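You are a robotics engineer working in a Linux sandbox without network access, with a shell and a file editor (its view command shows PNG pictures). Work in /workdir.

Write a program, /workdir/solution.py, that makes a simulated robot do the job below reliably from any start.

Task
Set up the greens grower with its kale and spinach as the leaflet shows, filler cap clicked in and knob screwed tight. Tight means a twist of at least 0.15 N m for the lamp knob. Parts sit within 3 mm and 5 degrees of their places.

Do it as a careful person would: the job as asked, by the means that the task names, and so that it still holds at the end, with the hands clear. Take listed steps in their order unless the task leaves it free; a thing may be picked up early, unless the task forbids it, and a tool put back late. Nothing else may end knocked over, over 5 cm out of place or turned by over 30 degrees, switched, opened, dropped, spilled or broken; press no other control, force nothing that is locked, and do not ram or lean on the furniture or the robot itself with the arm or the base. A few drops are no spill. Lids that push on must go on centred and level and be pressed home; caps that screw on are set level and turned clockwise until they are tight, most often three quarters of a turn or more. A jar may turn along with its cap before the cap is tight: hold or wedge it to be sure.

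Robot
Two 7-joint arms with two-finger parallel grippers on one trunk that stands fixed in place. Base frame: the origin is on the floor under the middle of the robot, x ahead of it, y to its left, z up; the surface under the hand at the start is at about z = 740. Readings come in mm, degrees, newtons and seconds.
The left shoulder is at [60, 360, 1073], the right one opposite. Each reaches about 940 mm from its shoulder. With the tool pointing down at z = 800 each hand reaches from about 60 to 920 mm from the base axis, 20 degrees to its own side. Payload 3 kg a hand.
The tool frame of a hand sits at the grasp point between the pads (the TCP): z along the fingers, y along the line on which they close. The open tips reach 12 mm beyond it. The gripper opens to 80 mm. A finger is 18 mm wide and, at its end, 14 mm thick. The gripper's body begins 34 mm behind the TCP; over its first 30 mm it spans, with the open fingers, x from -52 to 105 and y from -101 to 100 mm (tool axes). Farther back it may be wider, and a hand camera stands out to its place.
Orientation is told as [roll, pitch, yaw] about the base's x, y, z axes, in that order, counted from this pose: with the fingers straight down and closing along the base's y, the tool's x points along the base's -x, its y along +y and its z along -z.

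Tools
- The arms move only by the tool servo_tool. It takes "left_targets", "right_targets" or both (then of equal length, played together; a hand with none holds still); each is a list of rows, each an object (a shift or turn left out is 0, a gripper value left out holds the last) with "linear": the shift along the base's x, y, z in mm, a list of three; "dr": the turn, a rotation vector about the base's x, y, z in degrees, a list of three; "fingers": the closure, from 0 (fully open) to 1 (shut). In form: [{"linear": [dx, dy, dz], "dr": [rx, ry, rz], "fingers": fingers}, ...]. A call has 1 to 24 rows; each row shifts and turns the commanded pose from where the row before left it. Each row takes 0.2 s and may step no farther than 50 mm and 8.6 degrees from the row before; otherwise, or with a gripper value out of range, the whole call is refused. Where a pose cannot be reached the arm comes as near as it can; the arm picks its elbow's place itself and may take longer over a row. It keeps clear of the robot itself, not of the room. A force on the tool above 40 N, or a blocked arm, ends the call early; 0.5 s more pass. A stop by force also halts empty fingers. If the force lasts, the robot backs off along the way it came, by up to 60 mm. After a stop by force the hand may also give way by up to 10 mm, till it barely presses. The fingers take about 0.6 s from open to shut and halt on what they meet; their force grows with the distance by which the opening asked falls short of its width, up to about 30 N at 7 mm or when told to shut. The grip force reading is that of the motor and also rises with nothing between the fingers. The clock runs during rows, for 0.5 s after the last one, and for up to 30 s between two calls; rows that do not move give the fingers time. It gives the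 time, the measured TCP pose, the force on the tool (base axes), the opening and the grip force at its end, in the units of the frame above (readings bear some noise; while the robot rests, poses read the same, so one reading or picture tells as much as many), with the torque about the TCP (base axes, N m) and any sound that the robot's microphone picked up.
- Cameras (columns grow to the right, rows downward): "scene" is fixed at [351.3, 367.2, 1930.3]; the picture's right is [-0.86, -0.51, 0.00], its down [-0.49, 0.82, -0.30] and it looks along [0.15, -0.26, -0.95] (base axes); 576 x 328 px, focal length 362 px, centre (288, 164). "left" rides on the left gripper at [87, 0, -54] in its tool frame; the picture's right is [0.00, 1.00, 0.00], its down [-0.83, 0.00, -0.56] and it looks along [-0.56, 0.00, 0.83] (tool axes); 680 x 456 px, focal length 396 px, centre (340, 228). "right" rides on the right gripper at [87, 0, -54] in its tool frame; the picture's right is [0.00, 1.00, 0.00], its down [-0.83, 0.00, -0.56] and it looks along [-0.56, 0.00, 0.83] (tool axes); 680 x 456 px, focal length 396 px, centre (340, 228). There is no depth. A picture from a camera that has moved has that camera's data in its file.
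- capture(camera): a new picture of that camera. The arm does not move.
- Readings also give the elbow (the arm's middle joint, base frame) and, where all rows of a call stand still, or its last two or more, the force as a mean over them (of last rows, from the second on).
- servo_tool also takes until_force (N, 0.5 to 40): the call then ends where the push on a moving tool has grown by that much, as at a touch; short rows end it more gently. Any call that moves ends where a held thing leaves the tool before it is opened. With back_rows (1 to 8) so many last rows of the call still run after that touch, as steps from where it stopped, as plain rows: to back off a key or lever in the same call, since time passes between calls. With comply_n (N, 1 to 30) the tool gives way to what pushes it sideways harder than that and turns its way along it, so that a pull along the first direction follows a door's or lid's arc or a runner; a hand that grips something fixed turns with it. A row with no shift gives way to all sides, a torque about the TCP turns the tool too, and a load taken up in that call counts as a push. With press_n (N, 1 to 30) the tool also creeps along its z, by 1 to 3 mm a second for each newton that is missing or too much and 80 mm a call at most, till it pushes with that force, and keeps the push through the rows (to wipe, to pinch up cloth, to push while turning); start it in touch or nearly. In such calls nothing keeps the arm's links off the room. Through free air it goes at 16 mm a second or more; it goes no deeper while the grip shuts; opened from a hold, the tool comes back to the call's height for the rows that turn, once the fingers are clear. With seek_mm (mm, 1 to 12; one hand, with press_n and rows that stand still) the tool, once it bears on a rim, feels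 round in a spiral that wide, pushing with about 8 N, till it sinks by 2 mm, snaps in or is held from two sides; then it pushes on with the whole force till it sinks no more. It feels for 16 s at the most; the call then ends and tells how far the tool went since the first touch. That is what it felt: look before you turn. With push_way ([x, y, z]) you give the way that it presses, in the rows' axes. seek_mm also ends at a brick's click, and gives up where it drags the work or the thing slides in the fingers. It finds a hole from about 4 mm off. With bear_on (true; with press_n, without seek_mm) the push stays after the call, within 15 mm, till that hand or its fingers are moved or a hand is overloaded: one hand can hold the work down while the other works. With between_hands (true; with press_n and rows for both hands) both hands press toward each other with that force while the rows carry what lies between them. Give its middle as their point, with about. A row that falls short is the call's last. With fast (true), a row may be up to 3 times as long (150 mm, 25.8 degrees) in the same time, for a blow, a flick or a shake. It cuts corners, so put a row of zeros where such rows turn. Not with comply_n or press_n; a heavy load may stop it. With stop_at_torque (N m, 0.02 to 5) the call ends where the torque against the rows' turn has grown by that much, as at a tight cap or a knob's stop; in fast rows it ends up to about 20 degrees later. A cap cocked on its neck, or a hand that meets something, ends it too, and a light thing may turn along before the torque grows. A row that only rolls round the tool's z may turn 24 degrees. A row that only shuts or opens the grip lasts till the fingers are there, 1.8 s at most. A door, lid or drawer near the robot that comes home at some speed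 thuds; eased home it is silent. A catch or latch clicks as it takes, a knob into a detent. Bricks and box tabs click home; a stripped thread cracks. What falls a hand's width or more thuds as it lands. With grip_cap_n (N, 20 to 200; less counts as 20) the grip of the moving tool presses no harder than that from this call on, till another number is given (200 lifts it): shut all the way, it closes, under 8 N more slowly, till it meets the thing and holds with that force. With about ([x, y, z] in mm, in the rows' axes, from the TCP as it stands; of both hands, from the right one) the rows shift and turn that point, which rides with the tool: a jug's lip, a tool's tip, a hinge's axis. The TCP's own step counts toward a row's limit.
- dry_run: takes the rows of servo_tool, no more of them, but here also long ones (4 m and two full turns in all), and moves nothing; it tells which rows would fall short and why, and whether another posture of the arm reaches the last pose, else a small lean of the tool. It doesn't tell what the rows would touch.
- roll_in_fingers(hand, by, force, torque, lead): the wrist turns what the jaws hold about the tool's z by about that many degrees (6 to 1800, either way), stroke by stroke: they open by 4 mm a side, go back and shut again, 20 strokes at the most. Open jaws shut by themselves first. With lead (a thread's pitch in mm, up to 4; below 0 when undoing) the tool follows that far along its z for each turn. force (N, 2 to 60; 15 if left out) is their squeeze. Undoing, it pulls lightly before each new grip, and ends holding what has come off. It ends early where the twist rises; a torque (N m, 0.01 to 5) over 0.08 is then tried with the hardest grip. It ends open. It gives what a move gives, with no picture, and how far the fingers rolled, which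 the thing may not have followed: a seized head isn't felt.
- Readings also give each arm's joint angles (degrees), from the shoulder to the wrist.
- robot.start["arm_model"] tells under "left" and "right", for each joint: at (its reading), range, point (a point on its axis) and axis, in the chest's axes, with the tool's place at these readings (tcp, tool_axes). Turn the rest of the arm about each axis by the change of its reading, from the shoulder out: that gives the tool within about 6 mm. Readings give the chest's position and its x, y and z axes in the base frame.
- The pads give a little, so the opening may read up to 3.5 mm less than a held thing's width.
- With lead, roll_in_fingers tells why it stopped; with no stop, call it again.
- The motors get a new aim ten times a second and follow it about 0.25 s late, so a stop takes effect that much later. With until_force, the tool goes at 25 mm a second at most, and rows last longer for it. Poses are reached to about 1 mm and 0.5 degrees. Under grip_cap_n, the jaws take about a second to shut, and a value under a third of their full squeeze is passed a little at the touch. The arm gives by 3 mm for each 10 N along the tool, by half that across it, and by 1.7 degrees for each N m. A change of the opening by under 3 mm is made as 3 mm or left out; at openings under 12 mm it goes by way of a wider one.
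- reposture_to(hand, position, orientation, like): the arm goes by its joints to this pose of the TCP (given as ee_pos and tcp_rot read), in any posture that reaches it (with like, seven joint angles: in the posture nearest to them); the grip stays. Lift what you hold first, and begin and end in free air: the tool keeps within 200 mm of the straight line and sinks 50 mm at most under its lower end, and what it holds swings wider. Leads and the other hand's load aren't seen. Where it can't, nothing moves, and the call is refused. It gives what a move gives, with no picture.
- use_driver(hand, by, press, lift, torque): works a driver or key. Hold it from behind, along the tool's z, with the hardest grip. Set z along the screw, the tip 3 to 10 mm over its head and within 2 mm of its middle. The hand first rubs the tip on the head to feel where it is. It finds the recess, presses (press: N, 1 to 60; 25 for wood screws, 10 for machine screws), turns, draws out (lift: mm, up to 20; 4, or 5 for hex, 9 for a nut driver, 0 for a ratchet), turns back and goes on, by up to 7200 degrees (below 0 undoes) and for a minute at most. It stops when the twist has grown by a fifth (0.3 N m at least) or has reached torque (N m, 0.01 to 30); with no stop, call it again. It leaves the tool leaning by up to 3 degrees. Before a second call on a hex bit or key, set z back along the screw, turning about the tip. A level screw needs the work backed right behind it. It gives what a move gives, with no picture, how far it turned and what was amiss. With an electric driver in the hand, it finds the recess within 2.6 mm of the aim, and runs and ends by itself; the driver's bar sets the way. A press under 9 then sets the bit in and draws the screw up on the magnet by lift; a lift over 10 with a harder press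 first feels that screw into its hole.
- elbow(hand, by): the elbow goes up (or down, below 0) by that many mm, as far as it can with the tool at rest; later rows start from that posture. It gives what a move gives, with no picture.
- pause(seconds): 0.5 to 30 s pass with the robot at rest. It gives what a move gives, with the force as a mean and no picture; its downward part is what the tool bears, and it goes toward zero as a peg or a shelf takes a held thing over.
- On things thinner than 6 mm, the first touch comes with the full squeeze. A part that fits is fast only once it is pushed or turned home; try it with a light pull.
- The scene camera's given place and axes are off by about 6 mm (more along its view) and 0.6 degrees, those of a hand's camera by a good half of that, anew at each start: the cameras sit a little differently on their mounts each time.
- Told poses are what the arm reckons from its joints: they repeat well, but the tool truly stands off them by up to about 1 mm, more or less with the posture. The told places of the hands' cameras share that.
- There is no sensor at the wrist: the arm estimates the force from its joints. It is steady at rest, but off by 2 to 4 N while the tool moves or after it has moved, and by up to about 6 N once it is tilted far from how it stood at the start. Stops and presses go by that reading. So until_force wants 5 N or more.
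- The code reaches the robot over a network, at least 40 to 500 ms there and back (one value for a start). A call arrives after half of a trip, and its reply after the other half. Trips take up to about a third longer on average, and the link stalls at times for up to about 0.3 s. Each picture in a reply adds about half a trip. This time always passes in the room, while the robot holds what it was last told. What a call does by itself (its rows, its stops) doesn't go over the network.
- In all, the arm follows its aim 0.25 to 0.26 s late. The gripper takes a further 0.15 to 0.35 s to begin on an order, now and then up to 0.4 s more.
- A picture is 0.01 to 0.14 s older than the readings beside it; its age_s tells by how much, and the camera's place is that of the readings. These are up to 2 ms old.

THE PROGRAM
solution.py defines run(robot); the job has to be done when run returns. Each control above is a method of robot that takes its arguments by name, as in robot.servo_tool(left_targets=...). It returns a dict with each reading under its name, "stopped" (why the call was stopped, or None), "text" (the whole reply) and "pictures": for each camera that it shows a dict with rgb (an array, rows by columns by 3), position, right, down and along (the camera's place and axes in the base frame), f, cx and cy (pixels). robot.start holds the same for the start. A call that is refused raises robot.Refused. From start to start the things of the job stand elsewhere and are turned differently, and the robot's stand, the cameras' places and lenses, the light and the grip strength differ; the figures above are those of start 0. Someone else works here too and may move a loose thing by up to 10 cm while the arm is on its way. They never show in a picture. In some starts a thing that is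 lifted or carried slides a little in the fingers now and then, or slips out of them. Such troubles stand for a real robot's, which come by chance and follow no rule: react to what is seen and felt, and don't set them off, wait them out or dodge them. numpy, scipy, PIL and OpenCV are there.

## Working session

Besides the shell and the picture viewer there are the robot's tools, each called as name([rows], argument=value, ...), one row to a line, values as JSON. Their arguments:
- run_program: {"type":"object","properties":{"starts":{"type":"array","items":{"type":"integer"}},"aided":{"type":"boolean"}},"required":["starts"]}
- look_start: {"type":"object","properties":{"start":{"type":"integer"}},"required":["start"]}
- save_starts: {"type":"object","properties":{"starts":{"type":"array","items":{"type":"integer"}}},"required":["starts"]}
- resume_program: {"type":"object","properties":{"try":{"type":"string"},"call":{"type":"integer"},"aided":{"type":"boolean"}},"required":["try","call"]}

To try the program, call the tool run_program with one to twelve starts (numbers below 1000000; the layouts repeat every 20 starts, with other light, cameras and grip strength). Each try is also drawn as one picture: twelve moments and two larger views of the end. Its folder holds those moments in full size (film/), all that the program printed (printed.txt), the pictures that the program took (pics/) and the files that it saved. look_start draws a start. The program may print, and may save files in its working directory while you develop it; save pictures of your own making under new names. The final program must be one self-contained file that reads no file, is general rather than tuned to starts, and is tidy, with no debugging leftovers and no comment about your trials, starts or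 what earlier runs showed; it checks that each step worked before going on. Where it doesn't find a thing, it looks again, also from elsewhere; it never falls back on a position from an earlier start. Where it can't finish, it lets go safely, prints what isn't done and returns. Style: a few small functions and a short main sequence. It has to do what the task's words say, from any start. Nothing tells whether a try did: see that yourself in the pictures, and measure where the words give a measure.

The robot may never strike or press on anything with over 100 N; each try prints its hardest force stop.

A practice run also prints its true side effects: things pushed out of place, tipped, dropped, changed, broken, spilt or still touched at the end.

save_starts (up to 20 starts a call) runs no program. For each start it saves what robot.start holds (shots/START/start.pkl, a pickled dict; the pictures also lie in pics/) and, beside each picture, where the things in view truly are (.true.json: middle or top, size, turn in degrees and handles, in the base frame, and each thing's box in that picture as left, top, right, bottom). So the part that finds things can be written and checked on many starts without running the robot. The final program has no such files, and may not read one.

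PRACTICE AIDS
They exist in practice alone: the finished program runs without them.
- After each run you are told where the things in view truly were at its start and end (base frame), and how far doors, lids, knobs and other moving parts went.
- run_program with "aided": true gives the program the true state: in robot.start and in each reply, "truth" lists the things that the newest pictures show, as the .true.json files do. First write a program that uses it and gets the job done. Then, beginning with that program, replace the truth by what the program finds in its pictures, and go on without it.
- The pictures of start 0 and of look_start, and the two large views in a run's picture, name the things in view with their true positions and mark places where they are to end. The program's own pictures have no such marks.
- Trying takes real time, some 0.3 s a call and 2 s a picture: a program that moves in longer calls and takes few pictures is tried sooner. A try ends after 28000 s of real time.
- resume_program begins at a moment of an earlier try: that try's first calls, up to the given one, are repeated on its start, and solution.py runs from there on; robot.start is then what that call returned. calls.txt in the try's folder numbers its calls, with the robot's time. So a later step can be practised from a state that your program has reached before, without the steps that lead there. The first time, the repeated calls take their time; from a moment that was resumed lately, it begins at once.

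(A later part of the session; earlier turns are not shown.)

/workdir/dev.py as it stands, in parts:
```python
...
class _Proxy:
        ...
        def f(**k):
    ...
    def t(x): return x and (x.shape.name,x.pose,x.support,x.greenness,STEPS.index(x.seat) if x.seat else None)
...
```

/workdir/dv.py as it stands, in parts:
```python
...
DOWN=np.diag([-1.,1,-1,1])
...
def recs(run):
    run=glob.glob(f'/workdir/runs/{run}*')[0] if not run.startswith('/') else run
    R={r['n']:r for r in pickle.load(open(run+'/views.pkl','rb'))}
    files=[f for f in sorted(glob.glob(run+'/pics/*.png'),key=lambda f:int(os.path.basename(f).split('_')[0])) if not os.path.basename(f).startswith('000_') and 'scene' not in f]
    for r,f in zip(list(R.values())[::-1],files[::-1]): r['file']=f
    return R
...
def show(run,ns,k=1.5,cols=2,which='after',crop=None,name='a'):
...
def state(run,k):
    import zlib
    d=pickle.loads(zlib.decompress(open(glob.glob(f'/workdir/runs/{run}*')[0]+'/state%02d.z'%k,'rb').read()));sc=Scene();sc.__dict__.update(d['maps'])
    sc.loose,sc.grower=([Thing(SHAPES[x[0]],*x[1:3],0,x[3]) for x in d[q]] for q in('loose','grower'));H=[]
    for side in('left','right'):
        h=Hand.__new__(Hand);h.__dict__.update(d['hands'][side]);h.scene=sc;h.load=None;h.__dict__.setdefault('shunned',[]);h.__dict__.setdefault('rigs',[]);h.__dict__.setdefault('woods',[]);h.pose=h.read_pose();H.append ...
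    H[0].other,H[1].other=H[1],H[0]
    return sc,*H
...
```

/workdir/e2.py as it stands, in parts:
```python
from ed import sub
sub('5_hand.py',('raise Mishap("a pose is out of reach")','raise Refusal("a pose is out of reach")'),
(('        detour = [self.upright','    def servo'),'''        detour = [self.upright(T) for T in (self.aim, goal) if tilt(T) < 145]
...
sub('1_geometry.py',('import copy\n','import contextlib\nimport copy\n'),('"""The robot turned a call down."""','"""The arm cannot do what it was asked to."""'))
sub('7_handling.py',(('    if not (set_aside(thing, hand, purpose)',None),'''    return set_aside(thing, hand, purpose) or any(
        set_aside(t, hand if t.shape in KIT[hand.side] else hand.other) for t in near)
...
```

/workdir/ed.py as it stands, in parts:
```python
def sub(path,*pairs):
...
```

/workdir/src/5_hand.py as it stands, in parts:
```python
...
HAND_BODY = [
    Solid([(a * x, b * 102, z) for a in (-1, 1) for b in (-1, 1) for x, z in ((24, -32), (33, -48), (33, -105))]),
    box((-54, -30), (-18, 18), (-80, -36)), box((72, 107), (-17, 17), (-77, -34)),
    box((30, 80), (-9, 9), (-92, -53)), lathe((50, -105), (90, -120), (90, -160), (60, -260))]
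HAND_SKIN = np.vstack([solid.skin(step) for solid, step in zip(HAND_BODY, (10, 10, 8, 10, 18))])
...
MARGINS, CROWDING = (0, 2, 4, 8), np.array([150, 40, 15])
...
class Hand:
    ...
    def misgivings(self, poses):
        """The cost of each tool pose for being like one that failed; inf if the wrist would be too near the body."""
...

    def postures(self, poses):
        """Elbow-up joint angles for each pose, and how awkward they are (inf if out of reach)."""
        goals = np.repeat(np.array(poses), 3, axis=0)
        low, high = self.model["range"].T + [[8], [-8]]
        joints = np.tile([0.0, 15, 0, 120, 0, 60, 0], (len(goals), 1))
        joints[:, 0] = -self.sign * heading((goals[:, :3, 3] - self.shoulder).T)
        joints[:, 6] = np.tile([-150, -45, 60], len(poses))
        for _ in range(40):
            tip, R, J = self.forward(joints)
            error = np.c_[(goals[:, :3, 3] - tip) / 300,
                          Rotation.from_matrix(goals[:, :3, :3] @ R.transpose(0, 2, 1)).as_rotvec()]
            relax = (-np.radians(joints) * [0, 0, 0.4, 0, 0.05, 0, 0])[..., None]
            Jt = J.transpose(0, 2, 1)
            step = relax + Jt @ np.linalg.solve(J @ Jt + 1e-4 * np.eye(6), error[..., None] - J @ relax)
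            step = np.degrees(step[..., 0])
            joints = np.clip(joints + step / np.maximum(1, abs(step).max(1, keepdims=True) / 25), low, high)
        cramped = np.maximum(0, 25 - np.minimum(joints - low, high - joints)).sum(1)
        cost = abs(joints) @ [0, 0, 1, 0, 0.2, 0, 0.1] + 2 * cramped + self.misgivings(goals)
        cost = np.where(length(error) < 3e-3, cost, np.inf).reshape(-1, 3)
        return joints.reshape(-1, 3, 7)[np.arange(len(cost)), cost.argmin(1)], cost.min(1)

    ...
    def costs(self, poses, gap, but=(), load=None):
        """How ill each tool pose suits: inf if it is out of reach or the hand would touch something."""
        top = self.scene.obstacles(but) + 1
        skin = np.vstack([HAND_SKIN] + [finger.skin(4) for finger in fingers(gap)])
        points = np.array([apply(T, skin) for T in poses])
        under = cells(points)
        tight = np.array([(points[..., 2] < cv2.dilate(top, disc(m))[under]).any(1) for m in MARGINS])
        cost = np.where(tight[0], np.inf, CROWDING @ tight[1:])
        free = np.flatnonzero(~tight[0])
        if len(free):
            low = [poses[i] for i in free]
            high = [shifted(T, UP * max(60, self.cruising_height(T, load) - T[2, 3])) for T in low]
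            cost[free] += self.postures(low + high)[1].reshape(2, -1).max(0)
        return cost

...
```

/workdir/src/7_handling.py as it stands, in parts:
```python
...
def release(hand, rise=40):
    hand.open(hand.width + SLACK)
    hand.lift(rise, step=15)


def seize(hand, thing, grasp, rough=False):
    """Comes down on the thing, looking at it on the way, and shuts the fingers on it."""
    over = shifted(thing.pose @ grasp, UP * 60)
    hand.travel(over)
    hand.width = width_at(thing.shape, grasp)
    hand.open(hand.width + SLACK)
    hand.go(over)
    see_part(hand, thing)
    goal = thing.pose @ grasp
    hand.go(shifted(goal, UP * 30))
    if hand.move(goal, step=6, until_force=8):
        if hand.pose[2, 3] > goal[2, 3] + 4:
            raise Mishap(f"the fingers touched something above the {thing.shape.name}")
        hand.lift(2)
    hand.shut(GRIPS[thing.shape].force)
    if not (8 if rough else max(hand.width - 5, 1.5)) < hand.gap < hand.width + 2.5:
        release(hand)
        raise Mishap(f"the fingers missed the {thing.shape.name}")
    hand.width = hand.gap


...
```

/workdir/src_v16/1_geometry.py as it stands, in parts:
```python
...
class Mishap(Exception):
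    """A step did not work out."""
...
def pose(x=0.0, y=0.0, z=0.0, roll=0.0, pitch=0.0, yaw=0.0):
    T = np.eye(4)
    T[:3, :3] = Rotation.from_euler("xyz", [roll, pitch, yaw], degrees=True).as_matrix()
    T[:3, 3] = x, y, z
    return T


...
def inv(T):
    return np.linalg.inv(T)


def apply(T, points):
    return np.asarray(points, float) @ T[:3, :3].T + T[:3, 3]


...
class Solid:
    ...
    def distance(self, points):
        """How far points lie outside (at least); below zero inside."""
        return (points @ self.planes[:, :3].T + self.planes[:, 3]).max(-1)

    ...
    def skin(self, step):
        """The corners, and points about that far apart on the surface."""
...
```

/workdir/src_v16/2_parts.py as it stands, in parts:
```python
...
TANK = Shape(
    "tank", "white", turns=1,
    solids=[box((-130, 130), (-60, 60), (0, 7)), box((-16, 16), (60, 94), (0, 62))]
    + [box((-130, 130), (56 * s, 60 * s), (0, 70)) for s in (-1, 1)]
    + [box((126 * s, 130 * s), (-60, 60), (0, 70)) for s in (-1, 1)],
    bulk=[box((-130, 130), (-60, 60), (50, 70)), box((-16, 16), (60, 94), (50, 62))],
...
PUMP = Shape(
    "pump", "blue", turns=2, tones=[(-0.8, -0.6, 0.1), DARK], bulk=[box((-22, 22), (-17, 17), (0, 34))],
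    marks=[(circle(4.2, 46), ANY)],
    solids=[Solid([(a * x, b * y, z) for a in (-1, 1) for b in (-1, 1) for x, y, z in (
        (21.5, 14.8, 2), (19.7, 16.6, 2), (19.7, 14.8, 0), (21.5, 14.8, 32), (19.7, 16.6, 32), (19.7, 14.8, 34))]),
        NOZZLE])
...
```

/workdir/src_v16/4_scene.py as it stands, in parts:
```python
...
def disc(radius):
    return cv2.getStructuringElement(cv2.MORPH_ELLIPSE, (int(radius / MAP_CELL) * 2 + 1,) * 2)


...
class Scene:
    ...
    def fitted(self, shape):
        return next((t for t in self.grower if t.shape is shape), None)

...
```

```bash
cd /workdir; cat lg.sh; cat runs/037_start128/printed.txt | head -40; grep -v '^[0-9]* *fit\|capture' runs/037_start128/log.txt | sed -n 1,150p | cut -c1-200
```

```text
#!/bin/bash
# usage: lg.sh run from to
f=$(ls -d /workdir/runs/$1*|head -1)/log.txt
awk -v a=${2:-0} -v b=${3:-99999} '{if($2~/^#/){n=substr($2,2)+0}; if(n>=a&&n<=b)print}' $f | grep -v capture | sed "s/'grip_cap_n'/cap/;s/'until_force'/until/;s/'//g;s/, /,/g;s/  */ /g;s/: /:/g" | cut -c1-${4:-260}
Trying the pump again, as the pump slipped out.
Trying the pump again, as the fingers touched something above the pump.
Trying the pump again, as the fingers touched something above the pump.
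Trying the pump again, as the fingers touched something above the pump.
Trying the pump again, as the fingers touched something above the pump.
Trying the pump again, as the fingers touched something above the pump.
Trying the pump again, as the fingers touched something above the pump.
Trying the pump again, as the fingers touched something above the pump.
Trying the pump again, as the fingers touched something above the pump.
Stopped, as the fingers touched something above the pump. Not fitted: pump, deck, basket, basket, basket, basket, kale plug, kale plug, spinach plug, spinach plug, dome, dome, dome, dome, gauge, filler cap, post, lamp, knob.
2    #1 repos r {} [379.6, -540.3, 1060.2] [0.1, 0.0, 0.1] F [0.1, 0.7, 0.1] g 80.0 0.0  
4    #2 repos l {} [533.1, 400.5, 1113.1] [0.1, 9.8, 0.0] F [0.0, 1.5, -0.2] g 80.0 0.2  
5    #4 repos l {} [565.6, 98.2, 1112.3] [-0.1, 15.0, 0.0] F [-0.6, 4.1, -0.4] g 80.0 0.1  
7    #6 repos l {} [372.4, 120.5, 1098.8] [-0.2, 21.9, 0.1] F [-0.1, 3.2, -1.2] g 80.0 0.0  
11    #8 repos l {} [640.1, 314.2, 1099.9] [-0.2, 8.0, -90.2] F [-0.3, 1.1, 0.9] g 80.0 0.1  
16    #10 repos l {} [619.9, 236.9, 1100.4] [0.0, 7.9, 80.2] F [0.5, 1.8, 0.7] g 80.0 0.1  
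40    #12 repos l {} [643.7, 227.0, 961.5] [0.2, 0.0, -14.9] F [0.0, 1.8, 1.0] g 80.0 0.1  
42    #14 repos l {} [678.5, 142.3, 961.5] [0.1, -0.1, 59.8] F [-0.4, 2.7, 0.3] g 80.0 0.1  
47    #16 repos l {} [716.7, 283.1, 961.6] [-0.2, 0.0, -89.7] F [-0.9, 0.1, 0.0] g 80.0 0.1  
47 parts [('pos', 556, 497, 764, 90, 0.82), ('lam', 638, 507, 760, 0, 0.95)]
47 parts []
47 left mount [-4.85  0.49 -3.12  0.53  0.42 -0.2 ] [718.5 224.6 740. ] 174 0.9895337773549001
47 near [('dec', 767, 527, 765, 0, 0.87), ('pos', 556, 497, 764, 90, 0.87), ('lam', 638, 507, 760, 0, 0.95), ('fil', 812, -104, 758, 0, 0.98), ('bas', 571, -40, 774, 0, 0.98), ('plu', 661, 40, 751, 85
47 slide [172. 109.  -0.] [ 0.  0. 10.] [40. 58. 58.]
76    #18 repos l {} [672.8, 171.2, 920.0] [0.0, 0.1, -6.1] F [-0.2, 2.2, 0.9] g 80.0 0.1  
77    #19 servo l {'n': 1, 'd': [0, 0, 0], 'f': 0.82} [672.9, 170.9, 920.2] [0.1, 0.1, -6.1] F [0.2, 2.5, 0.5] g 13.7 0.1  
78    #20 servo l {'n': 2, 'd': [0.0, 0.0, -62.0]} [672.9, 171.0, 859.0] [0.0, 0.0, -6.1] F [-0.5, 1.9, 0.6] g 13.7 0.1  
79    #22 servo l {'n': 1, 'd': [0.2, -0.4, -30.1]} [672.5, 170.8, 828.4] [0.1, 0.0, -6.1] F [0.6, 2.0, 0.1] g 13.7 0.1  
81    #23 servo l {'until_force': 8, 'n': 6, 'd': [0.0, 0.0, -30.0]} [673.2, 170.4, 798.0] [0.1, 0.0, -6.1] F [0.4, 0.8, 1.7] g 13.7 0.1  
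82    #24 servo l {'grip_cap_n': 200, 'n': 2, 'd': [0, 0, 0], 'f': 1.0} [673.2, 171.2, 798.0] [0.0, 0.0, -5.9] F [-1.0, 3.9, 0.9] g 4.0 30.2  
87    #25 servo l {'n': 20, 'd': [-173.2, -96.7, 0.1]} [499.4, 75.0, 795.4] [0.0, 0.1, 3.6] F [4.2, 5.0, -0.4] g 4.0 29.9  
88    #26 servo l {'n': 1, 'd': [0, 0, 0], 'f': 0.82} [499.3, 74.9, 795.4] [0.0, 0.1, 3.6] F [1.1, 3.5, -0.4] g 13.9 0.0  
90    #27 servo l {'n': 3, 'd': [0.0, 0.0, 40.0]} [498.6, 75.3, 838.0] [0.0, 0.0, 4.2] F [1.1, 0.7, -2.2] g 13.9 0.1  
91    #28 servo l {'n': 3, 'd': [0.0, 0.0, 82.0]} [498.6, 74.9, 919.9] [0.0, 0.0, 4.0] F [-0.8, -0.3, -0.4] g 13.9 0.1  
94    #29 repos l {} [496.1, 187.7, 970.1] [-0.2, 0.0, -60.0] F [-0.1, -0.4, -0.1] g 13.9 0.1  
95    #30 servo l {'n': 1, 'd': [0, 0, 0], 'f': 0.0} [496.1, 187.5, 970.0] [-0.2, 0.1, -60.0] F [0.1, -0.2, -0.1] g 80.0 0.0  
98    #32 repos l {} [457.7, 96.6, 970.1] [0.0, 0.0, 15.0] F [1.2, 1.9, -0.1] g 80.0 0.0  
102    #34 repos l {} [379.0, 540.0, 1059.9] [-0.2, -0.3, -0.1] F [1.3, 0.6, 0.1] g 80.0 0.1  
105    #35 repos r {} [492.5, 65.6, 961.7] [0.1, 0.0, 45.0] F [-0.3, 0.3, 0.4] g 80.0 0.1  
108    #37 repos r {} [480.2, 156.6, 961.2] [-0.2, -0.2, -29.9] F [-0.1, 0.2, 0.1] g 80.0 0.1  
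112    #39 repos r {} [583.5, 53.7, 962.1] [-0.1, -0.3, 120.0] F [-0.6, 0.5, 0.7] g 80.0 0.0  
116    #41 repos r {} [429.6, -210.4, 1102.5] [0.1, 15.1, 0.0] F [0.9, 0.6, -0.9] g 80.0 0.0  
118    #43 repos r {} [697.3, -210.1, 1079.1] [0.0, 21.8, -0.1] F [-1.1, 1.0, -0.5] g 80.0 0.0  
122    #45 repos r {} [599.9, -400.1, 1091.2] [-0.1, 7.9, 90.3] F [-0.2, 0.9, 0.1] g 80.0 0.0  
127    #47 repos r {} [677.1, -130.4, 1031.7] [-0.1, -0.3, -59.9] F [-0.4, 1.2, -0.5] g 80.0 0.0  
131    #49 repos r {} [677.2, -308.7, 1031.8] [0.0, 0.0, 60.1] F [0.2, 1.7, 1.2] g 80.0 0.1  
131 parts [('fil', 813, -102, 758, 0, 0.96), ('kno', 800, -199, 758, 0, 0.9), ('bas', 677, -170, 774, 0, 0.91), ('dom', 756, -281, 766, 0, 0.9), ('pum', 829, 0, 771, 0, 0.87), ('plu', 844, -325, 751, 
131 parts [('plu', 667, -103, 781, 0, 0.59, 0.7)]
131 right mount [ 0.75  0.81  2.82 -0.05 -0.23 -0.05] [545.2 137.4 740. ] 0.9416796267496111
131 STEP 0 pump after call 50
131 plan pump 9999
131 aside right pump 0 to (np.float64(0.0), True) [468. -12.] True
164    #51 repos r {} [828.6, -0.2, 917.4] [0.3, 25.0, -164.8] F [-0.3, 0.0, 1.6] g 80.0 0.0  
165    #52 servo r {'n': 1, 'd': [0, 0, 0], 'f': 0.45} [828.6, -0.4, 917.1] [0.2, 25.0, -164.9] F [-0.2, 0.0, 1.5] g 43.9 0.1  
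166    #53 servo r {'n': 2, 'd': [0.0, 0.0, -71.1]} [828.5, -0.3, 847.4] [0.2, 25.1, -164.9] F [-1.4, 0.1, 1.5] g 43.9 0.1  
167    #55 servo r {'n': 1, 'd': [0.1, -0.3, -30.0]} [828.5, -0.9, 816.1] [0.1, 25.1, -165.0] F [-1.3, 1.3, 0.2] g 43.9 0.1  
169    #56 servo r {'until_force': 8, 'n': 6, 'd': [0.0, 0.0, -30.0]} [828.4, -0.6, 786.3] [0.1, 25.1, -165.0] F [-1.3, 1.2, 1.4] g 43.9 0.0  
170    #57 servo r {'grip_cap_n': 200, 'n': 2, 'd': [0, 0, 0], 'f': 1.0} [828.4, -0.6, 786.4] [0.1, 25.1, -165.0] F [-1.0, 1.1, 1.1] g 33.4 30.3  
172    #58 servo r {'n': 3, 'd': [0.0, 0.0, 30.0]} [828.6, -0.8, 815.9] [0.1, 25.1, -165.0] F [-1.3, 0.3, -0.8] g 33.4 29.4  
173    #59 servo r {'n': 3, 'd': [0.0, 0.0, 112.3]} [828.7, -1.1, 927.2] [0.1, 25.2, -164.9] F [-1.1, 1.7, 1.4] g 23.6 0.1 STOP row 3 (right hand): the held thing left the tool 
173 MISHAP the pump slipped out
173 RECOVER 59 after call 59
178    #60 repos r {} [489.2, 62.8, 970.2] [-0.3, -0.3, 45.0] F [-1.0, 0.9, 0.1] g 0.0 23.6  
179    #61 servo r {'n': 1, 'd': [0, 0, 0], 'f': 0.0} [489.0, 62.6, 970.1] [-0.2, 0.1, 45.0] F [-0.6, -0.4, 0.2] g 80.0 0.1  
182    #63 repos r {} [475.9, 161.2, 970.0] [-0.2, 0.0, -29.9] F [-0.3, 0.5, 0.6] g 80.0 0.0  
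185    #65 repos r {} [715.9, -67.2, 983.6] [-0.1, -6.9, 30.1] F [-0.8, 2.3, 0.1] g 80.0 0.1  
188    #67 repos r {} [699.7, 127.3, 942.6] [0.3, -22.0, -45.4] F [-1.0, -1.0, -0.1] g 80.0 0.0  
188 seated pump [-4.   1.5 -4. ] 1.0 0.5 0.0
188 stock [('pum', 798, -31, 765, 90, 0.76)]
197    #69 repos r {} [755.4, -56.2, 960.6] [0.1, 8.0, 30.0] F [0.0, 1.2, -1.0] g 80.0 0.1  
199    #71 repos r {} [763.4, 3.2, 960.0] [0.0, 7.8, -45.1] F [-1.2, 0.5, 0.0] g 80.0 0.1  
204    #73 repos r {} [822.8, -125.5, 940.4] [0.0, -6.8, 105.0] F [-0.7, 0.5, -0.1] g 80.0 0.0  
204 inspect ('pum', 798, -31, 765, 90, 0.77) [('pum', 798, -32, 765, 92, 0.77)]
204 plan pump 9999
204 aside right pump 92 to (np.float64(91.92572074419398), True) [490.9863065  -11.82011858] False
236    #75 repos r {} [795.5, -25.6, 918.0] [-0.1, 25.2, -164.9] F [-0.5, 0.4, -0.8] g 80.0 0.1  
238    #76 servo r {'n': 1, 'd': [0, 0, 0], 'f': 0.46} [795.5, -25.4, 917.3] [-0.2, 25.2, -165.0] F [-1.0, 0.8, -0.8] g 43.0 0.0  
239    #77 servo r {'n': 2, 'd': [0.0, 0.0, -70.6]} [796.0, -25.5, 847.4] [-0.2, 25.3, -165.1] F [-1.1, 0.2, 0.5] g 43.0 0.0  
240    #79 servo r {'n': 1, 'd': [-0.1, -0.1, -30.1]} [795.3, -26.1, 817.0] [0.0, 24.9, -166.3] F [-1.2, 2.0, 0.3] g 43.0 0.0  
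242    #80 servo r {'until_force': 8, 'n': 6, 'd': [0.0, 0.0, -30.0]} [795.6, -25.8, 786.4] [0.0, 24.9, -166.3] F [-0.3, 1.3, 2.1] g 43.0 0.0  
243    #81 servo r {'grip_cap_n': 200, 'n': 2, 'd': [0, 0, 0], 'f': 1.0} [795.6, -25.7, 786.6] [0.0, 24.9, -166.3] F [-0.4, 1.2, 2.2] g 33.4 30.1  
244    #82 servo r {'n': 3, 'd': [0.0, 0.0, 30.0]} [795.5, -26.1, 816.3] [0.0, 24.8, -166.3] F [-1.4, 1.1, -0.7] g 33.4 29.8  
246    #83 servo r {'n': 3, 'd': [0.0, 0.0, 112.1]} [795.3, -26.0, 927.9] [0.0, 24.7, -166.3] F [-0.8, 0.1, 0.2] g 33.4 30.0  
249    #84 repos r {} [473.9, -11.6, 928.2] [-0.5, 26.4, 88.6] F [-1.1, -0.4, -1.6] g 33.4 30.0  
251    #85 servo r {'n': 4, 'd': [0.0, 0.0, -125.0]} [474.2, -11.3, 803.7] [-0.5, 26.4, 88.6] F [-2.8, 0.0, -1.2] g 33.4 30.0  
253    #86 servo r {'until_force': 5, 'n': 7, 'd': [0.0, 0.0, -26.0]} [474.8, -11.4, 778.9] [-0.4, 26.3, 88.7] F [-0.9, -0.4, -0.1] g 33.4 29.7 STOP row 7 (right hand): force 
254    #87 servo r {'n': 1, 'd': [0, 0, 0], 'f': 0.46} [474.8, -11.5, 778.9] [-0.4, 26.3, 88.7] F [-1.0, -0.6, 0.1] g 43.4 0.1  
255    #88 servo r {'n': 3, 'd': [0.0, 0.0, 40.0]} [473.8, -11.9, 819.1] [-0.4, 26.3, 88.7] F [-2.4, 0.9, -1.2] g 43.4 0.0  
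256    #89 servo r {'n': 3, 'd': [0.0, 0.0, 98.0]} [474.0, -11.7, 917.2] [-0.4, 26.3, 88.7] F [-2.5, 0.1, -1.8] g 43.4 0.1  
258    #90 repos r {} [433.5, -46.2, 952.0] [0.2, 7.9, 45.0] F [-1.4, 1.7, -2.0] g 43.4 0.1  
259    #91 servo r {'n': 1, 'd': [0, 0, 0], 'f': 0.0} [433.7, -46.1, 952.1] [0.2, 7.9, 45.1] F [-1.3, 1.6, -2.0] g 80.0 0.0  
262    #93 repos r {} [425.8, 12.8, 952.1] [0.0, 8.1, -30.1] F [-0.7, 1.5, -0.2] g 80.0 0.0  
266    #95 repos r {} [492.6, -54.5, 952.5] [0.0, 8.1, 120.1] F [-1.4, 0.9, -1.1] g 80.0 0.1  
266 inspect ('pum', 468, -12, 757, 92, 0.0) [('pum', 469, -10, 757, 90, 0.81)]
266 plan pump 9999
266 aside right pump 90 to (27, False) [411.56822856 -28.45710536] True
287    #97 repos r {} [470.1, -10.3, 919.6] [0.1, -12.0, -1.0] F [-1.0, 0.8, 0.3] g 80.0 0.0  
288    #98 servo r {'n': 1, 'd': [0, 0, 0], 'f': 0.34} [470.0, -10.2, 919.3] [0.0, -12.0, -1.0] F [-0.7, 0.3, 0.2] g 52.9 0.1  
290    #99 servo r {'n': 3, 'd': [0.0, 0.0, -92.1]} [469.9, -10.6, 827.0] [0.0, -12.0, -1.0] F [-1.3, 1.9, 0.5] g 52.9 0.0  
290    #101 servo r {'n': 1, 'd': [-0.0, -0.1, -29.9]} [470.1, -10.0, 797.7] [0.5, -12.5, -0.6] F [-0.6, 0.6, -0.3] g 52.9 0.0  
292    #102 servo r {'until_force': 8, 'n': 6, 'd': [0.0, 0.0, -30.0]} [469.4, -10.6, 778.5] [0.6, -12.3, -0.5] F [0.2, -0.1, -0.8] g 52.9 0.1 STOP row 6 (right hand): force 
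292 MISHAP the fingers touched something above the pump
292 RECOVER 102 after call 102
294    #103 servo r {'n': 4, 'd': [0.0, 0.0, 140.8]} [469.7, -11.1, 919.4] [0.5, -12.4, -0.6] F [0.3, 0.5, -1.0] g 52.9 0.0  
296    #104 repos r {} [489.2, 63.7, 970.1] [0.1, 0.0, 45.2] F [-0.7, -0.2, 0.0] g 52.9 0.1  
297    #105 servo r {'n': 1, 'd': [0, 0, 0], 'f': 0.0} [489.1, 63.7, 970.3] [0.1, 0.0, 45.1] F [-0.7, -0.1, 0.0] g 80.0 0.0  
300    #107 repos r {} [476.3, 160.9, 970.2] [0.0, -0.1, -30.1] F [-1.5, 1.2, 0.1] g 80.0 0.1  
303    #109 repos r {} [419.2, -60.7, 1010.4] [0.1, 7.7, 45.1] F [-0.6, 0.7, -0.8] g 80.0 0.1  
306    #111 repos r {} [408.3, 24.6, 1009.9] [0.0, 8.1, -30.1] F [-1.5, 1.4, -1.1] g 80.0 0.0  
310    #113 repos r {} [505.3, -71.9, 1010.3] [0.1, 8.1, 120.0] F [-2.0, 1.1, -0.4] g 80.0 0.1  
310 plan pump 9999
310 aside right pump 91 to (27, False) [411.56822856 -28.45710536] True
332    #115 repos r {} [470.2, -10.7, 919.0] [0.2, -11.9, -0.8] F [-0.8, 0.7, 0.8] g 80.0 0.0  
333    #116 servo r {'n': 1, 'd': [0, 0, 0], 'f': 0.34} [470.3, -10.7, 919.0] [0.2, -11.9, -0.8] F [-0.6, 0.7, 0.7] g 52.9 0.1  
335    #117 servo r {'n': 3, 'd': [0.0, 0.0, -92.0]} [469.9, -10.3, 827.3] [0.2, -11.9, -0.8] F [-0.5, 0.7, 0.4] g 52.9 0.0  
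336    #119 servo r {'n': 1, 'd': [0.2, 0.2, -30.1]} [469.9, -9.8, 796.7] [0.2, -11.9, -0.8] F [0.1, 0.9, 0.2] g 52.9 0.0  
338    #120 servo r {'until_force': 8, 'n': 6, 'd': [0.0, 0.0, -30.0]} [469.7, -9.9, 778.0] [0.8, -12.0, -0.7] F [-1.8, 1.3, -0.2] g 52.9 0.2 STOP row 6 (right hand): force 
338 MISHAP the fingers touched something above the pump
338 RECOVER 120 after call 120
339    #121 servo r {'n': 4, 'd': [0.0, 0.0, 141.3]} [469.5, -10.8, 919.4] [0.1, -12.2, -0.6] F [-0.2, 1.3, -0.6] g 52.9 0.1  
341    #122 repos r {} [488.9, 63.2, 970.2] [0.0, -0.1, 45.0] F [-0.7, 1.6, -0.4] g 52.9 0.0  
342    #123 servo r {'n': 1, 'd': [0, 0, 0], 'f': 0.0} [489.0, 63.1, 970.1] [0.0, -0.1, 45.0] F [-0.8, 1.5, -0.3] g 80.0 0.1  
345    #125 repos r {} [476.0, 160.6, 970.3] [-0.1, 0.1, -30.1] F [-0.9, 0.2, -0.9] g 80.0 0.1  
348    #127 repos r {} [419.8, -60.4, 1010.4] [0.1, 8.0, 45.2] F [-0.8, 2.0, 0.1] g 80.0 0.1  
351    #129 repos r {} [408.7, 25.7, 1010.9] [-0.2, 8.0, -30.3] F [-0.9, -0.6, -0.7] g 80.0 0.1  
355    #131 repos r {} [504.7, -71.1, 1010.2] [0.1, 8.2, 120.0] F [-2.1, 1.3, 0.4] g 80.0 0.1  
355 plan pump 9999
355 aside right pump 91 to (27, False) [411.56822856 -28.45710536] True
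378    #133 repos r {} [470.4, -10.3, 919.0] [0.0, -12.0, -0.7] F [-1.0, 0.9, 1.6] g 80.0 0.0  
379    #134 servo r {'n': 1, 'd': [0, 0, 0], 'f': 0.34} [470.3, -10.2, 919.0] [0.0, -12.0, -0.7] F [-1.0, 1.1, 1.7] g 52.9 0.1  
380    #135 servo r {'n': 3, 'd': [0.0, 0.0, -92.0]} [470.6, -9.9, 827.4] [0.0, -12.0, -0.8] F [-1.5, 1.7, 0.7] g 52.9 0.2  
381    #137 servo r {'n': 1, 'd': [-0.3, -0.2, -30.0]} [470.1, -10.7, 798.1] [0.1, -12.0, -0.8] F [-1.6, 0.9, 0.1] g 52.9 0.2  
383    #138 servo r {'until_force': 8, 'n': 6, 'd': [0.0, 0.0, -30.0]} [469.8, -9.8, 778.5] [0.3, -11.9, -0.7] F [0.0, 0.3, 1.4] g 52.9 0.2 STOP row 6 (right hand): force 
383 MISHAP the fingers touched something above the pump
383 RECOVER 138 after call 138
385    #139 servo r {'n': 4, 'd': [0.0, 0.0, 140.9]} [469.4, -10.8, 919.2] [0.4, -11.9, -0.8] F [-0.5, 1.5, -0.4] g 52.9 0.1  
387    #140 repos r {} [488.6, 62.9, 969.9] [0.1, 0.0, 45.1] F [-0.4, 0.1, -0.5] g 52.9 0.0  
388    #141 servo r {'n': 1, 'd': [0, 0, 0], 'f': 0.0} [489.3, 63.5, 969.9] [0.1, 0.0, 45.1] F [-1.4, 0.0, -0.6] g 80.0 0.0  
391    #143 repos r {} [476.2, 161.5, 970.1] [0.0, -0.2, -30.1] F [-1.4, 0.9, -0.5] g 80.0 0.0  
394    #145 repos r {} [419.6, -59.7, 1010.4] [-0.2, 8.2, 45.1] F [-0.8, 1.5, -0.7] g 80.0 0.0  
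396    #147 repos r {} [408.5, 25.5, 1010.2] [0.1, 8.1, -30.2] F [-0.5, 1.3, 0.0] g 80.0 0.1  
401    #149 repos r {} [504.8, -71.1, 1010.3] [0.0, 8.0, 119.8] F [-1.3, 1.7, -0.6] g 80.0 0.1  
401 plan pump 9999
401 aside right pump 91 to (27, False) [412.35368059 -31.9974145 ] True
421    #151 repos r {} [470.2, -10.4, 920.0] [0.3, -0.1, -0.5] F [-0.6, 1.8, -0.5] g 80.0 0.0  
422    #152 servo r {'n': 1, 'd': [0, 0, 0], 'f': 0.34} [470.2, -10.4, 920.4] [0.0, 0.1, -0.5] F [-0.4, 1.3, -1.1] g 52.9 0.0  
423    #153 servo r {'n': 3, 'd': [0.0, 0.0, -92.7]} [470.4, -10.4, 827.3] [0.2, -0.1, -0.5] F [-1.0, 1.0, 0.3] g 52.9 0.0  
424    #155 servo r {'n': 1, 'd': [0.2, 0.0, -30.0]} [470.2, -10.3, 797.0] [0.2, -0.1, -0.6] F [0.6, 0.2, 0.2] g 52.9 0.2  
426    #156 servo r {'until_force': 8, 'n': 6, 'd': [0.0, 0.0, -30.0]} [469.9, -9.9, 775.3] [0.3, -0.1, -1.0] F [-1.0, 0.8, 1.8] g 52.9 0.1 STOP row 6 (right hand): the force on the tool passed its li
426 MISHAP the fingers touched something above the pump
426 RECOVER 156 after call 156
427    #157 servo r {'n': 4, 'd': [0.0, 0.0, 144.7]} [469.5, -10.4, 919.8] [0.2, -0.1, -1.0] F [0.5, 1.5, -1.8] g 52.9 0.1  stops so far: 1, the hardest at 40 N
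429    #158 repos r {} [489.1, 62.8, 969.3] [0.2, 0.2, 45.0] F [-0.8, 0.0, 0.2] g 52.9 0.0  stops so far: 1, the hardest at 40 N
430    #159 servo r {'n': 1, 'd': [0, 0, 0], 'f': 0.0} [489.1, 62.7, 969.4] [0.2, 0.2, 45.0] F [-0.6, 0.0, 0.2] g 80.0 0.1  stops so far: 1, the hardest at 40 N
433    #161 repos r {} [476.4, 161.3, 970.4] [0.0, -0.1, -30.1] F [-0.9, 0.4, 0.0] g 80.0 0.0  stops so far: 1, the hardest at 40 N
436    #163 repos r {} [420.2, -60.2, 1010.4] [0.0, 8.0, 44.9] F [-0.6, 1.5, -0.7] g 80.0 0.1  stops so far: 1, the hardest at 40 N
439    #165 repos r {} [409.2, 25.7, 1010.4] [0.0, 8.0, -30.3] F [-0.3, 0.5, -1.2] g 80.0 0.1  stops so far: 1, the hardest at 40 N
443    #167 repos r {} [505.0, -71.1, 1010.3] [0.2, 7.9, 120.1] F [-2.1, 0.6, -0.4] g 80.0 0.1  stops so far: 1, the hardest at 40 N
443 plan pump 9999
443 aside right pump 91 to (27, False) [411.56822856 -28.45710536] True
```

```bash
cd /workdir; python3 -c "
from dv import *
R=recs('037_start128');print([(n,[f['name'] for f in r['fits']]) for n,r in R.items()][:70])
"
```

```text
[(3, []), (5, []), (7, []), (9, []), (11, []), (13, []), (15, []), (17, []), (21, ['tank']), (31, ['tank']), (33, ['tank']), (36, []), (38, []), (40, []), (42, []), (44, []), (46, []), (48, []), (50, []), (54, ['pump']), (62, ['tank']), (64, ['tank']), (66, []), (68, []), (70, []), (72, []), (74, []), (78, ['pump']), (92, []), (94, []), (96, []), (100, ['pump']), (106, ['tank']), (108, ['tank']), (110, []), (112, []), (114, []), (118, ['pump']), (124, ['tank']), (126, ['tank']), (128, []), (130, []), (132, []), (136, ['pump']), (142, ['tank']), (144, ['tank']), (146, []), (148, []), (150, []), (154, ['pump']), (160, ['tank']), (162, ['tank']), (164, []), (166, []), (168, []), (172, ['pump']), (178, ['tank']), (180, ['tank']),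 (182, []), (184, []), (186, []), (190, ['pump']), (196, ['tank']), (198, ['tank']), (200, []), (202, []), (204, []), (208, ['pump']), (214, ['tank']), (216, ['tank'])]
```

```bash
cd /workdir; python3 -c "
from dv import *
show('037_start128',[92,94,96,100],k=1.3,cols=2)
"; ls runs/037_start128 runs/037_start128/film
```

```text
runs/037_start128:
calls.txt
film
film.png
log.txt
pics
printed.txt
solution.py
state00.z
state102.z
state120.z
state138.z
state156.z
state174.z
state192.z
state210.z
state228.z
state59.z
views.pkl

runs/037_start128/film:
00_0s.png
01_16s.png
02_76s.png
03_93s.png
04_116s.png
05_164s.png
06_237s.png
07_287s.png
08_351s.png
09_423s.png
10_547s.png
11_641s.png
```

View /workdir/v/a.png

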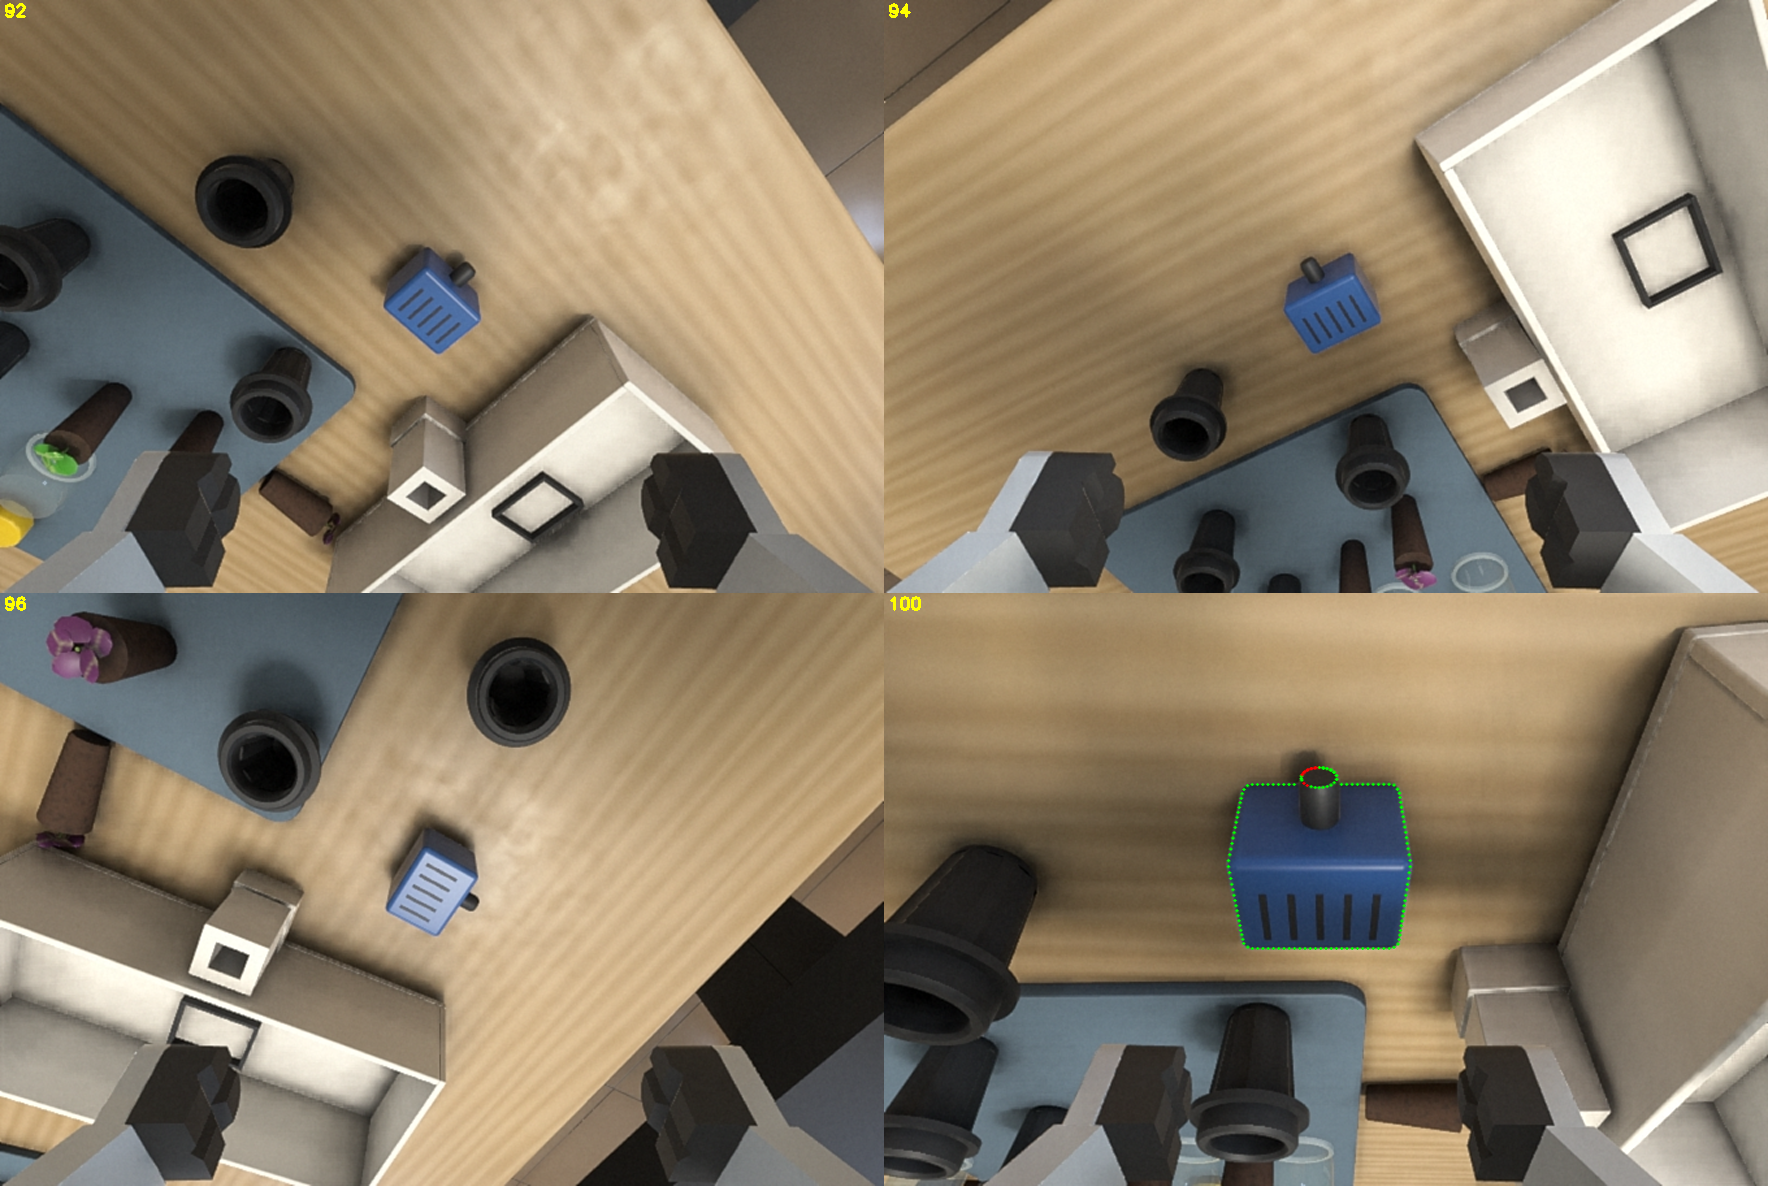

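```bash
cd /workdir; cat > q1.py <<'E'
from dv import *
sc,L,R=state('037_start128',102)
tank=sc.fitted(TANK);pump=[t for t in sc.loose if t.shape is PUMP][0]
for T in (pose(469.4,-10.6,778.5,0.6,-12.3,-0.5)@DOWN,pose(469.4,-10.6,767.7,0,-12,-0.5)@DOWN,pose(469.9,-9.9,775.3,0.3,-0.1,-1)@DOWN):
    fine=np.vstack([s.skin(2) for s in HAND_BODY[:4]])
    d=TANK.distance(apply(inv(tank.pose)@T,fine));print('fine',d.min().round(1),fine[d.argmin()].round(),'coarse',TANK.distance(apply(inv(tank.pose)@T,HAND_SKIN)).min().round(1),R.costs([T],52.9,[pump]))
print(len(HAND_SKIN))
E
python3 q1.py
```

```text
fine -2.0 [ 13.  84. -32.] coarse 1.0 [323.61157477]
fine -2.0 [ 33.  82. -48.] coarse 0.2 [324.0873818]
fine -2.0 [-17.  86. -32.] coarse 1.0 [309.27363753]
1730
```

```bash
cd /workdir; cp -r src src_v17; cat > q2.py <<'E'
from ed import sub
sub('5_hand.py',
('''        tight = np.array([(points[..., 2] < cv2.dilate(top, disc(m))[under]).any(1) for m in MARGINS])
        cost = np.where(tight[0], np.inf, CROWDING @ tight[1:])
        free = np.flatnonzero(~tight[0])
''','''        tight = np.array([points[..., 2] < cv2.dilate(top, disc(m))[under] for m in MARGINS])
        blocked = tight[0].any(1) | tight[2, :, :len(HAND_SKIN)].any(1)
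        cost, free = np.where(blocked, np.inf, CROWDING @ tight[1:].any(2)), np.flatnonzero(~blocked)
'''),
('''inf if it is out of reach or the hand would touch something."""''','''inf if it is out of reach, the fingers touch or the body nearly does."""'''),
('''    def postures(self, poses):''','''    def shun(self, tool):
        """Marks a pose that failed as costly, and the second time as out of the question."""
        self.shunned.append((tool, np.inf if self.misgivings(tool[None])[0] else 100))

    def postures(self, poses):'''))
sub('7_handling.py',
('''        if hand.pose[2, 3] > goal[2, 3] + 4:
''','''        if hand.pose[2, 3] > goal[2, 3] + 4:
            hand.shun(goal)
'''),
('''        release(hand)
        raise Mishap(f"the fingers missed''','''        hand.shun(goal)
        release(hand)
        raise Mishap(f"the fingers missed'''))
E
python3 q2.py; python3 q1.py; grep -n "another way" -B25 -A6 runs/037_start127/log.txt | grep -v capture | cut -c1-190 | head -120
```

```text
fine -2.0 [ 13.  84. -32.] coarse 1.0 [inf]
fine -2.0 [ 33.  82. -48.] coarse 0.2 [inf]
fine -2.0 [-17.  86. -32.] coarse 1.0 [inf]
1730
45-118    #37 repos r {} [627.6, -44.7, 961.4] [0.2, 0.0, 104.8] F [-1.2, -0.9, 0.5] g 80.0 0.1  
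47-123    #39 repos r {} [554.4, 82.0, 961.6] [0.0, 0.0, -44.9] F [0.7, -1.7, 0.4] g 80.0 0.0  
49-125    #41 repos r {} [429.6, -210.4, 1102.1] [-0.1, 14.8, -0.2] F [-0.8, -0.5, 0.7] g 80.0 0.1  
51-128    #43 repos r {} [697.2, -210.1, 1079.5] [0.0, 21.8, 0.2] F [-0.7, -0.8, 1.5] g 80.0 0.2  
53-132    #45 repos r {} [600.0, -400.3, 1090.8] [0.0, 8.0, 89.9] F [-0.5, 0.0, 1.3] g 80.0 0.0  
55-137    #47 repos r {} [677.0, -130.9, 1031.4] [0.3, -0.2, -59.7] F [-0.7, -2.5, 1.3] g 80.0 0.1  
57-141    #49 repos r {} [677.3, -309.1, 1031.0] [-0.1, -0.2, 60.0] F [-0.2, 0.0, 0.0] g 80.0 0.1  
59-141 parts [('fil', 760, -184, 758, 0, 0.98), ('plu', 841, -301, 751, 87, 0.95, 0.31), ('dom', 691, -348, 766, 0, 0.89), ('pum', 775, -76, 767, 16, 0.88), ('bas', 452, -235, 766, 0, 0.86),
60-141 parts [('plu', 642, -267, 781, 0, 0.56, -0.51), ('plu', 596, -264, 781, 0, 0.51, 0.77)]
61-141 right mount [-2.76  2.39 -2.72  0.57 -0.16  0.09] [608.5  43.9 740. ] 0.9698275862068966
62-141 STEP 0 pump after call 50
63-141 plan pump 196
64-170    #51 repos r {} [774.9, -71.6, 919.3] [0.6, 10.4, -95.2] F [0.0, -1.3, 1.5] g 80.0 0.0  
65-172    #52 servo r {'n': 1, 'd': [0, 0, 0], 'f': 0.34} [775.3, -71.9, 919.5] [0.2, 10.0, -95.3] F [0.2, -1.1, 1.3] g 53.0 0.1  
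66-173    #53 servo r {'n': 2, 'd': [0.0, 0.0, -78.6]} [775.9, -71.8, 841.9] [0.3, 10.1, -95.3] F [0.1, -0.7, 1.6] g 53.0 0.1  
68-173   fit pump [54] d [-0.89 -2.88  0.03] [-0.9 -0.  -0.1] sup 0.53
69:173 MISHAP the pump lies another way round
70-173 RECOVER 54 after call 54
71-174    #55 servo r {'n': 2, 'd': [0.0, 0.0, 78.6]} [775.2, -72.0, 919.8] [0.6, 10.2, -95.3] F [0.5, -1.7, 1.2] g 53.0 0.1  
72-178    #56 repos r {} [536.9, -13.6, 969.7] [0.0, 0.1, 30.1] F [0.4, -0.4, 1.3] g 53.0 0.1  
73-179    #57 servo r {'n': 1, 'd': [0, 0, 0], 'f': 0.0} [537.0, -13.6, 969.8] [0.0, 0.1, 30.1] F [0.4, -0.4, 1.2] g 80.0 0.1  
75-182    #59 repos r {} [628.8, -51.4, 969.9] [0.1, -0.1, 105.0] F [-1.6, -0.4, 1.3] g 80.0 0.1  
77-182   fit tank [58, 60] d [ 0.04 -0.18  0.05] [ 0. -0.  0.] sup 0.96
78-185    #61 repos r {} [707.3, -91.6, 1010.4] [0.2, 8.1, 14.7] F [-1.8, -1.0, 0.8] g 80.0 0.0  
80-188    #63 repos r {} [775.7, -144.4, 1010.1] [0.2, 8.1, 89.8] F [-0.4, -0.1, 1.7] g 80.0 0.1  
82-192    #65 repos r {} [740.6, -11.5, 1010.1] [-0.1, 8.0, -59.8] F [0.6, -2.2, 1.6] g 80.0 0.1  
84-192 plan pump 9999
85-192 aside right pump 163 to (105, False) [377.84818184  70.66667801] False
86-227    #67 repos r {} [773.4, -82.4, 919.2] [-0.5, -11.7, 84.5] F [0.3, -1.2, 1.7] g 80.0 0.1  
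87-228    #68 servo r {'n': 1, 'd': [0, 0, 0], 'f': 0.34} [773.2, -82.1, 919.1] [-0.8, -11.9, 84.6] F [0.1, -1.2, 1.4] g 53.0 0.0  
88-229    #69 servo r {'n': 3, 'd': [0.0, 0.0, -101.3]} [774.1, -82.2, 817.9] [-0.8, -12.0, 84.6] F [0.4, -0.9, 0.0] g 53.0 0.0  
90-229   fit pump [70] d [0.72 2.5  0.06] [-0.4  0.4 -0.8] sup 0.78
91:229 MISHAP the pump lies another way round
92-229 RECOVER 70 after call 70
93-231    #71 servo r {'n': 3, 'd': [0.0, 0.0, 101.3]} [773.7, -82.3, 918.8] [-0.7, -11.9, 84.6] F [-0.2, -0.9, 0.1] g 53.0 0.0  
94-233    #72 repos r {} [537.0, -13.4, 970.1] [-0.2, -0.1, 30.3] F [0.3, -0.5, 1.1] g 53.0 0.0  
95-235    #73 servo r {'n': 1, 'd': [0, 0, 0], 'f': 0.0} [537.0, -13.4, 970.0] [-0.2, -0.1, 30.0] F [0.5, -0.3, 1.4] g 80.0 0.0  
97-238    #75 repos r {} [628.3, -50.9, 970.4] [0.1, -0.1, 105.2] F [-0.3, -0.8, 0.5] g 80.0 0.0  
```

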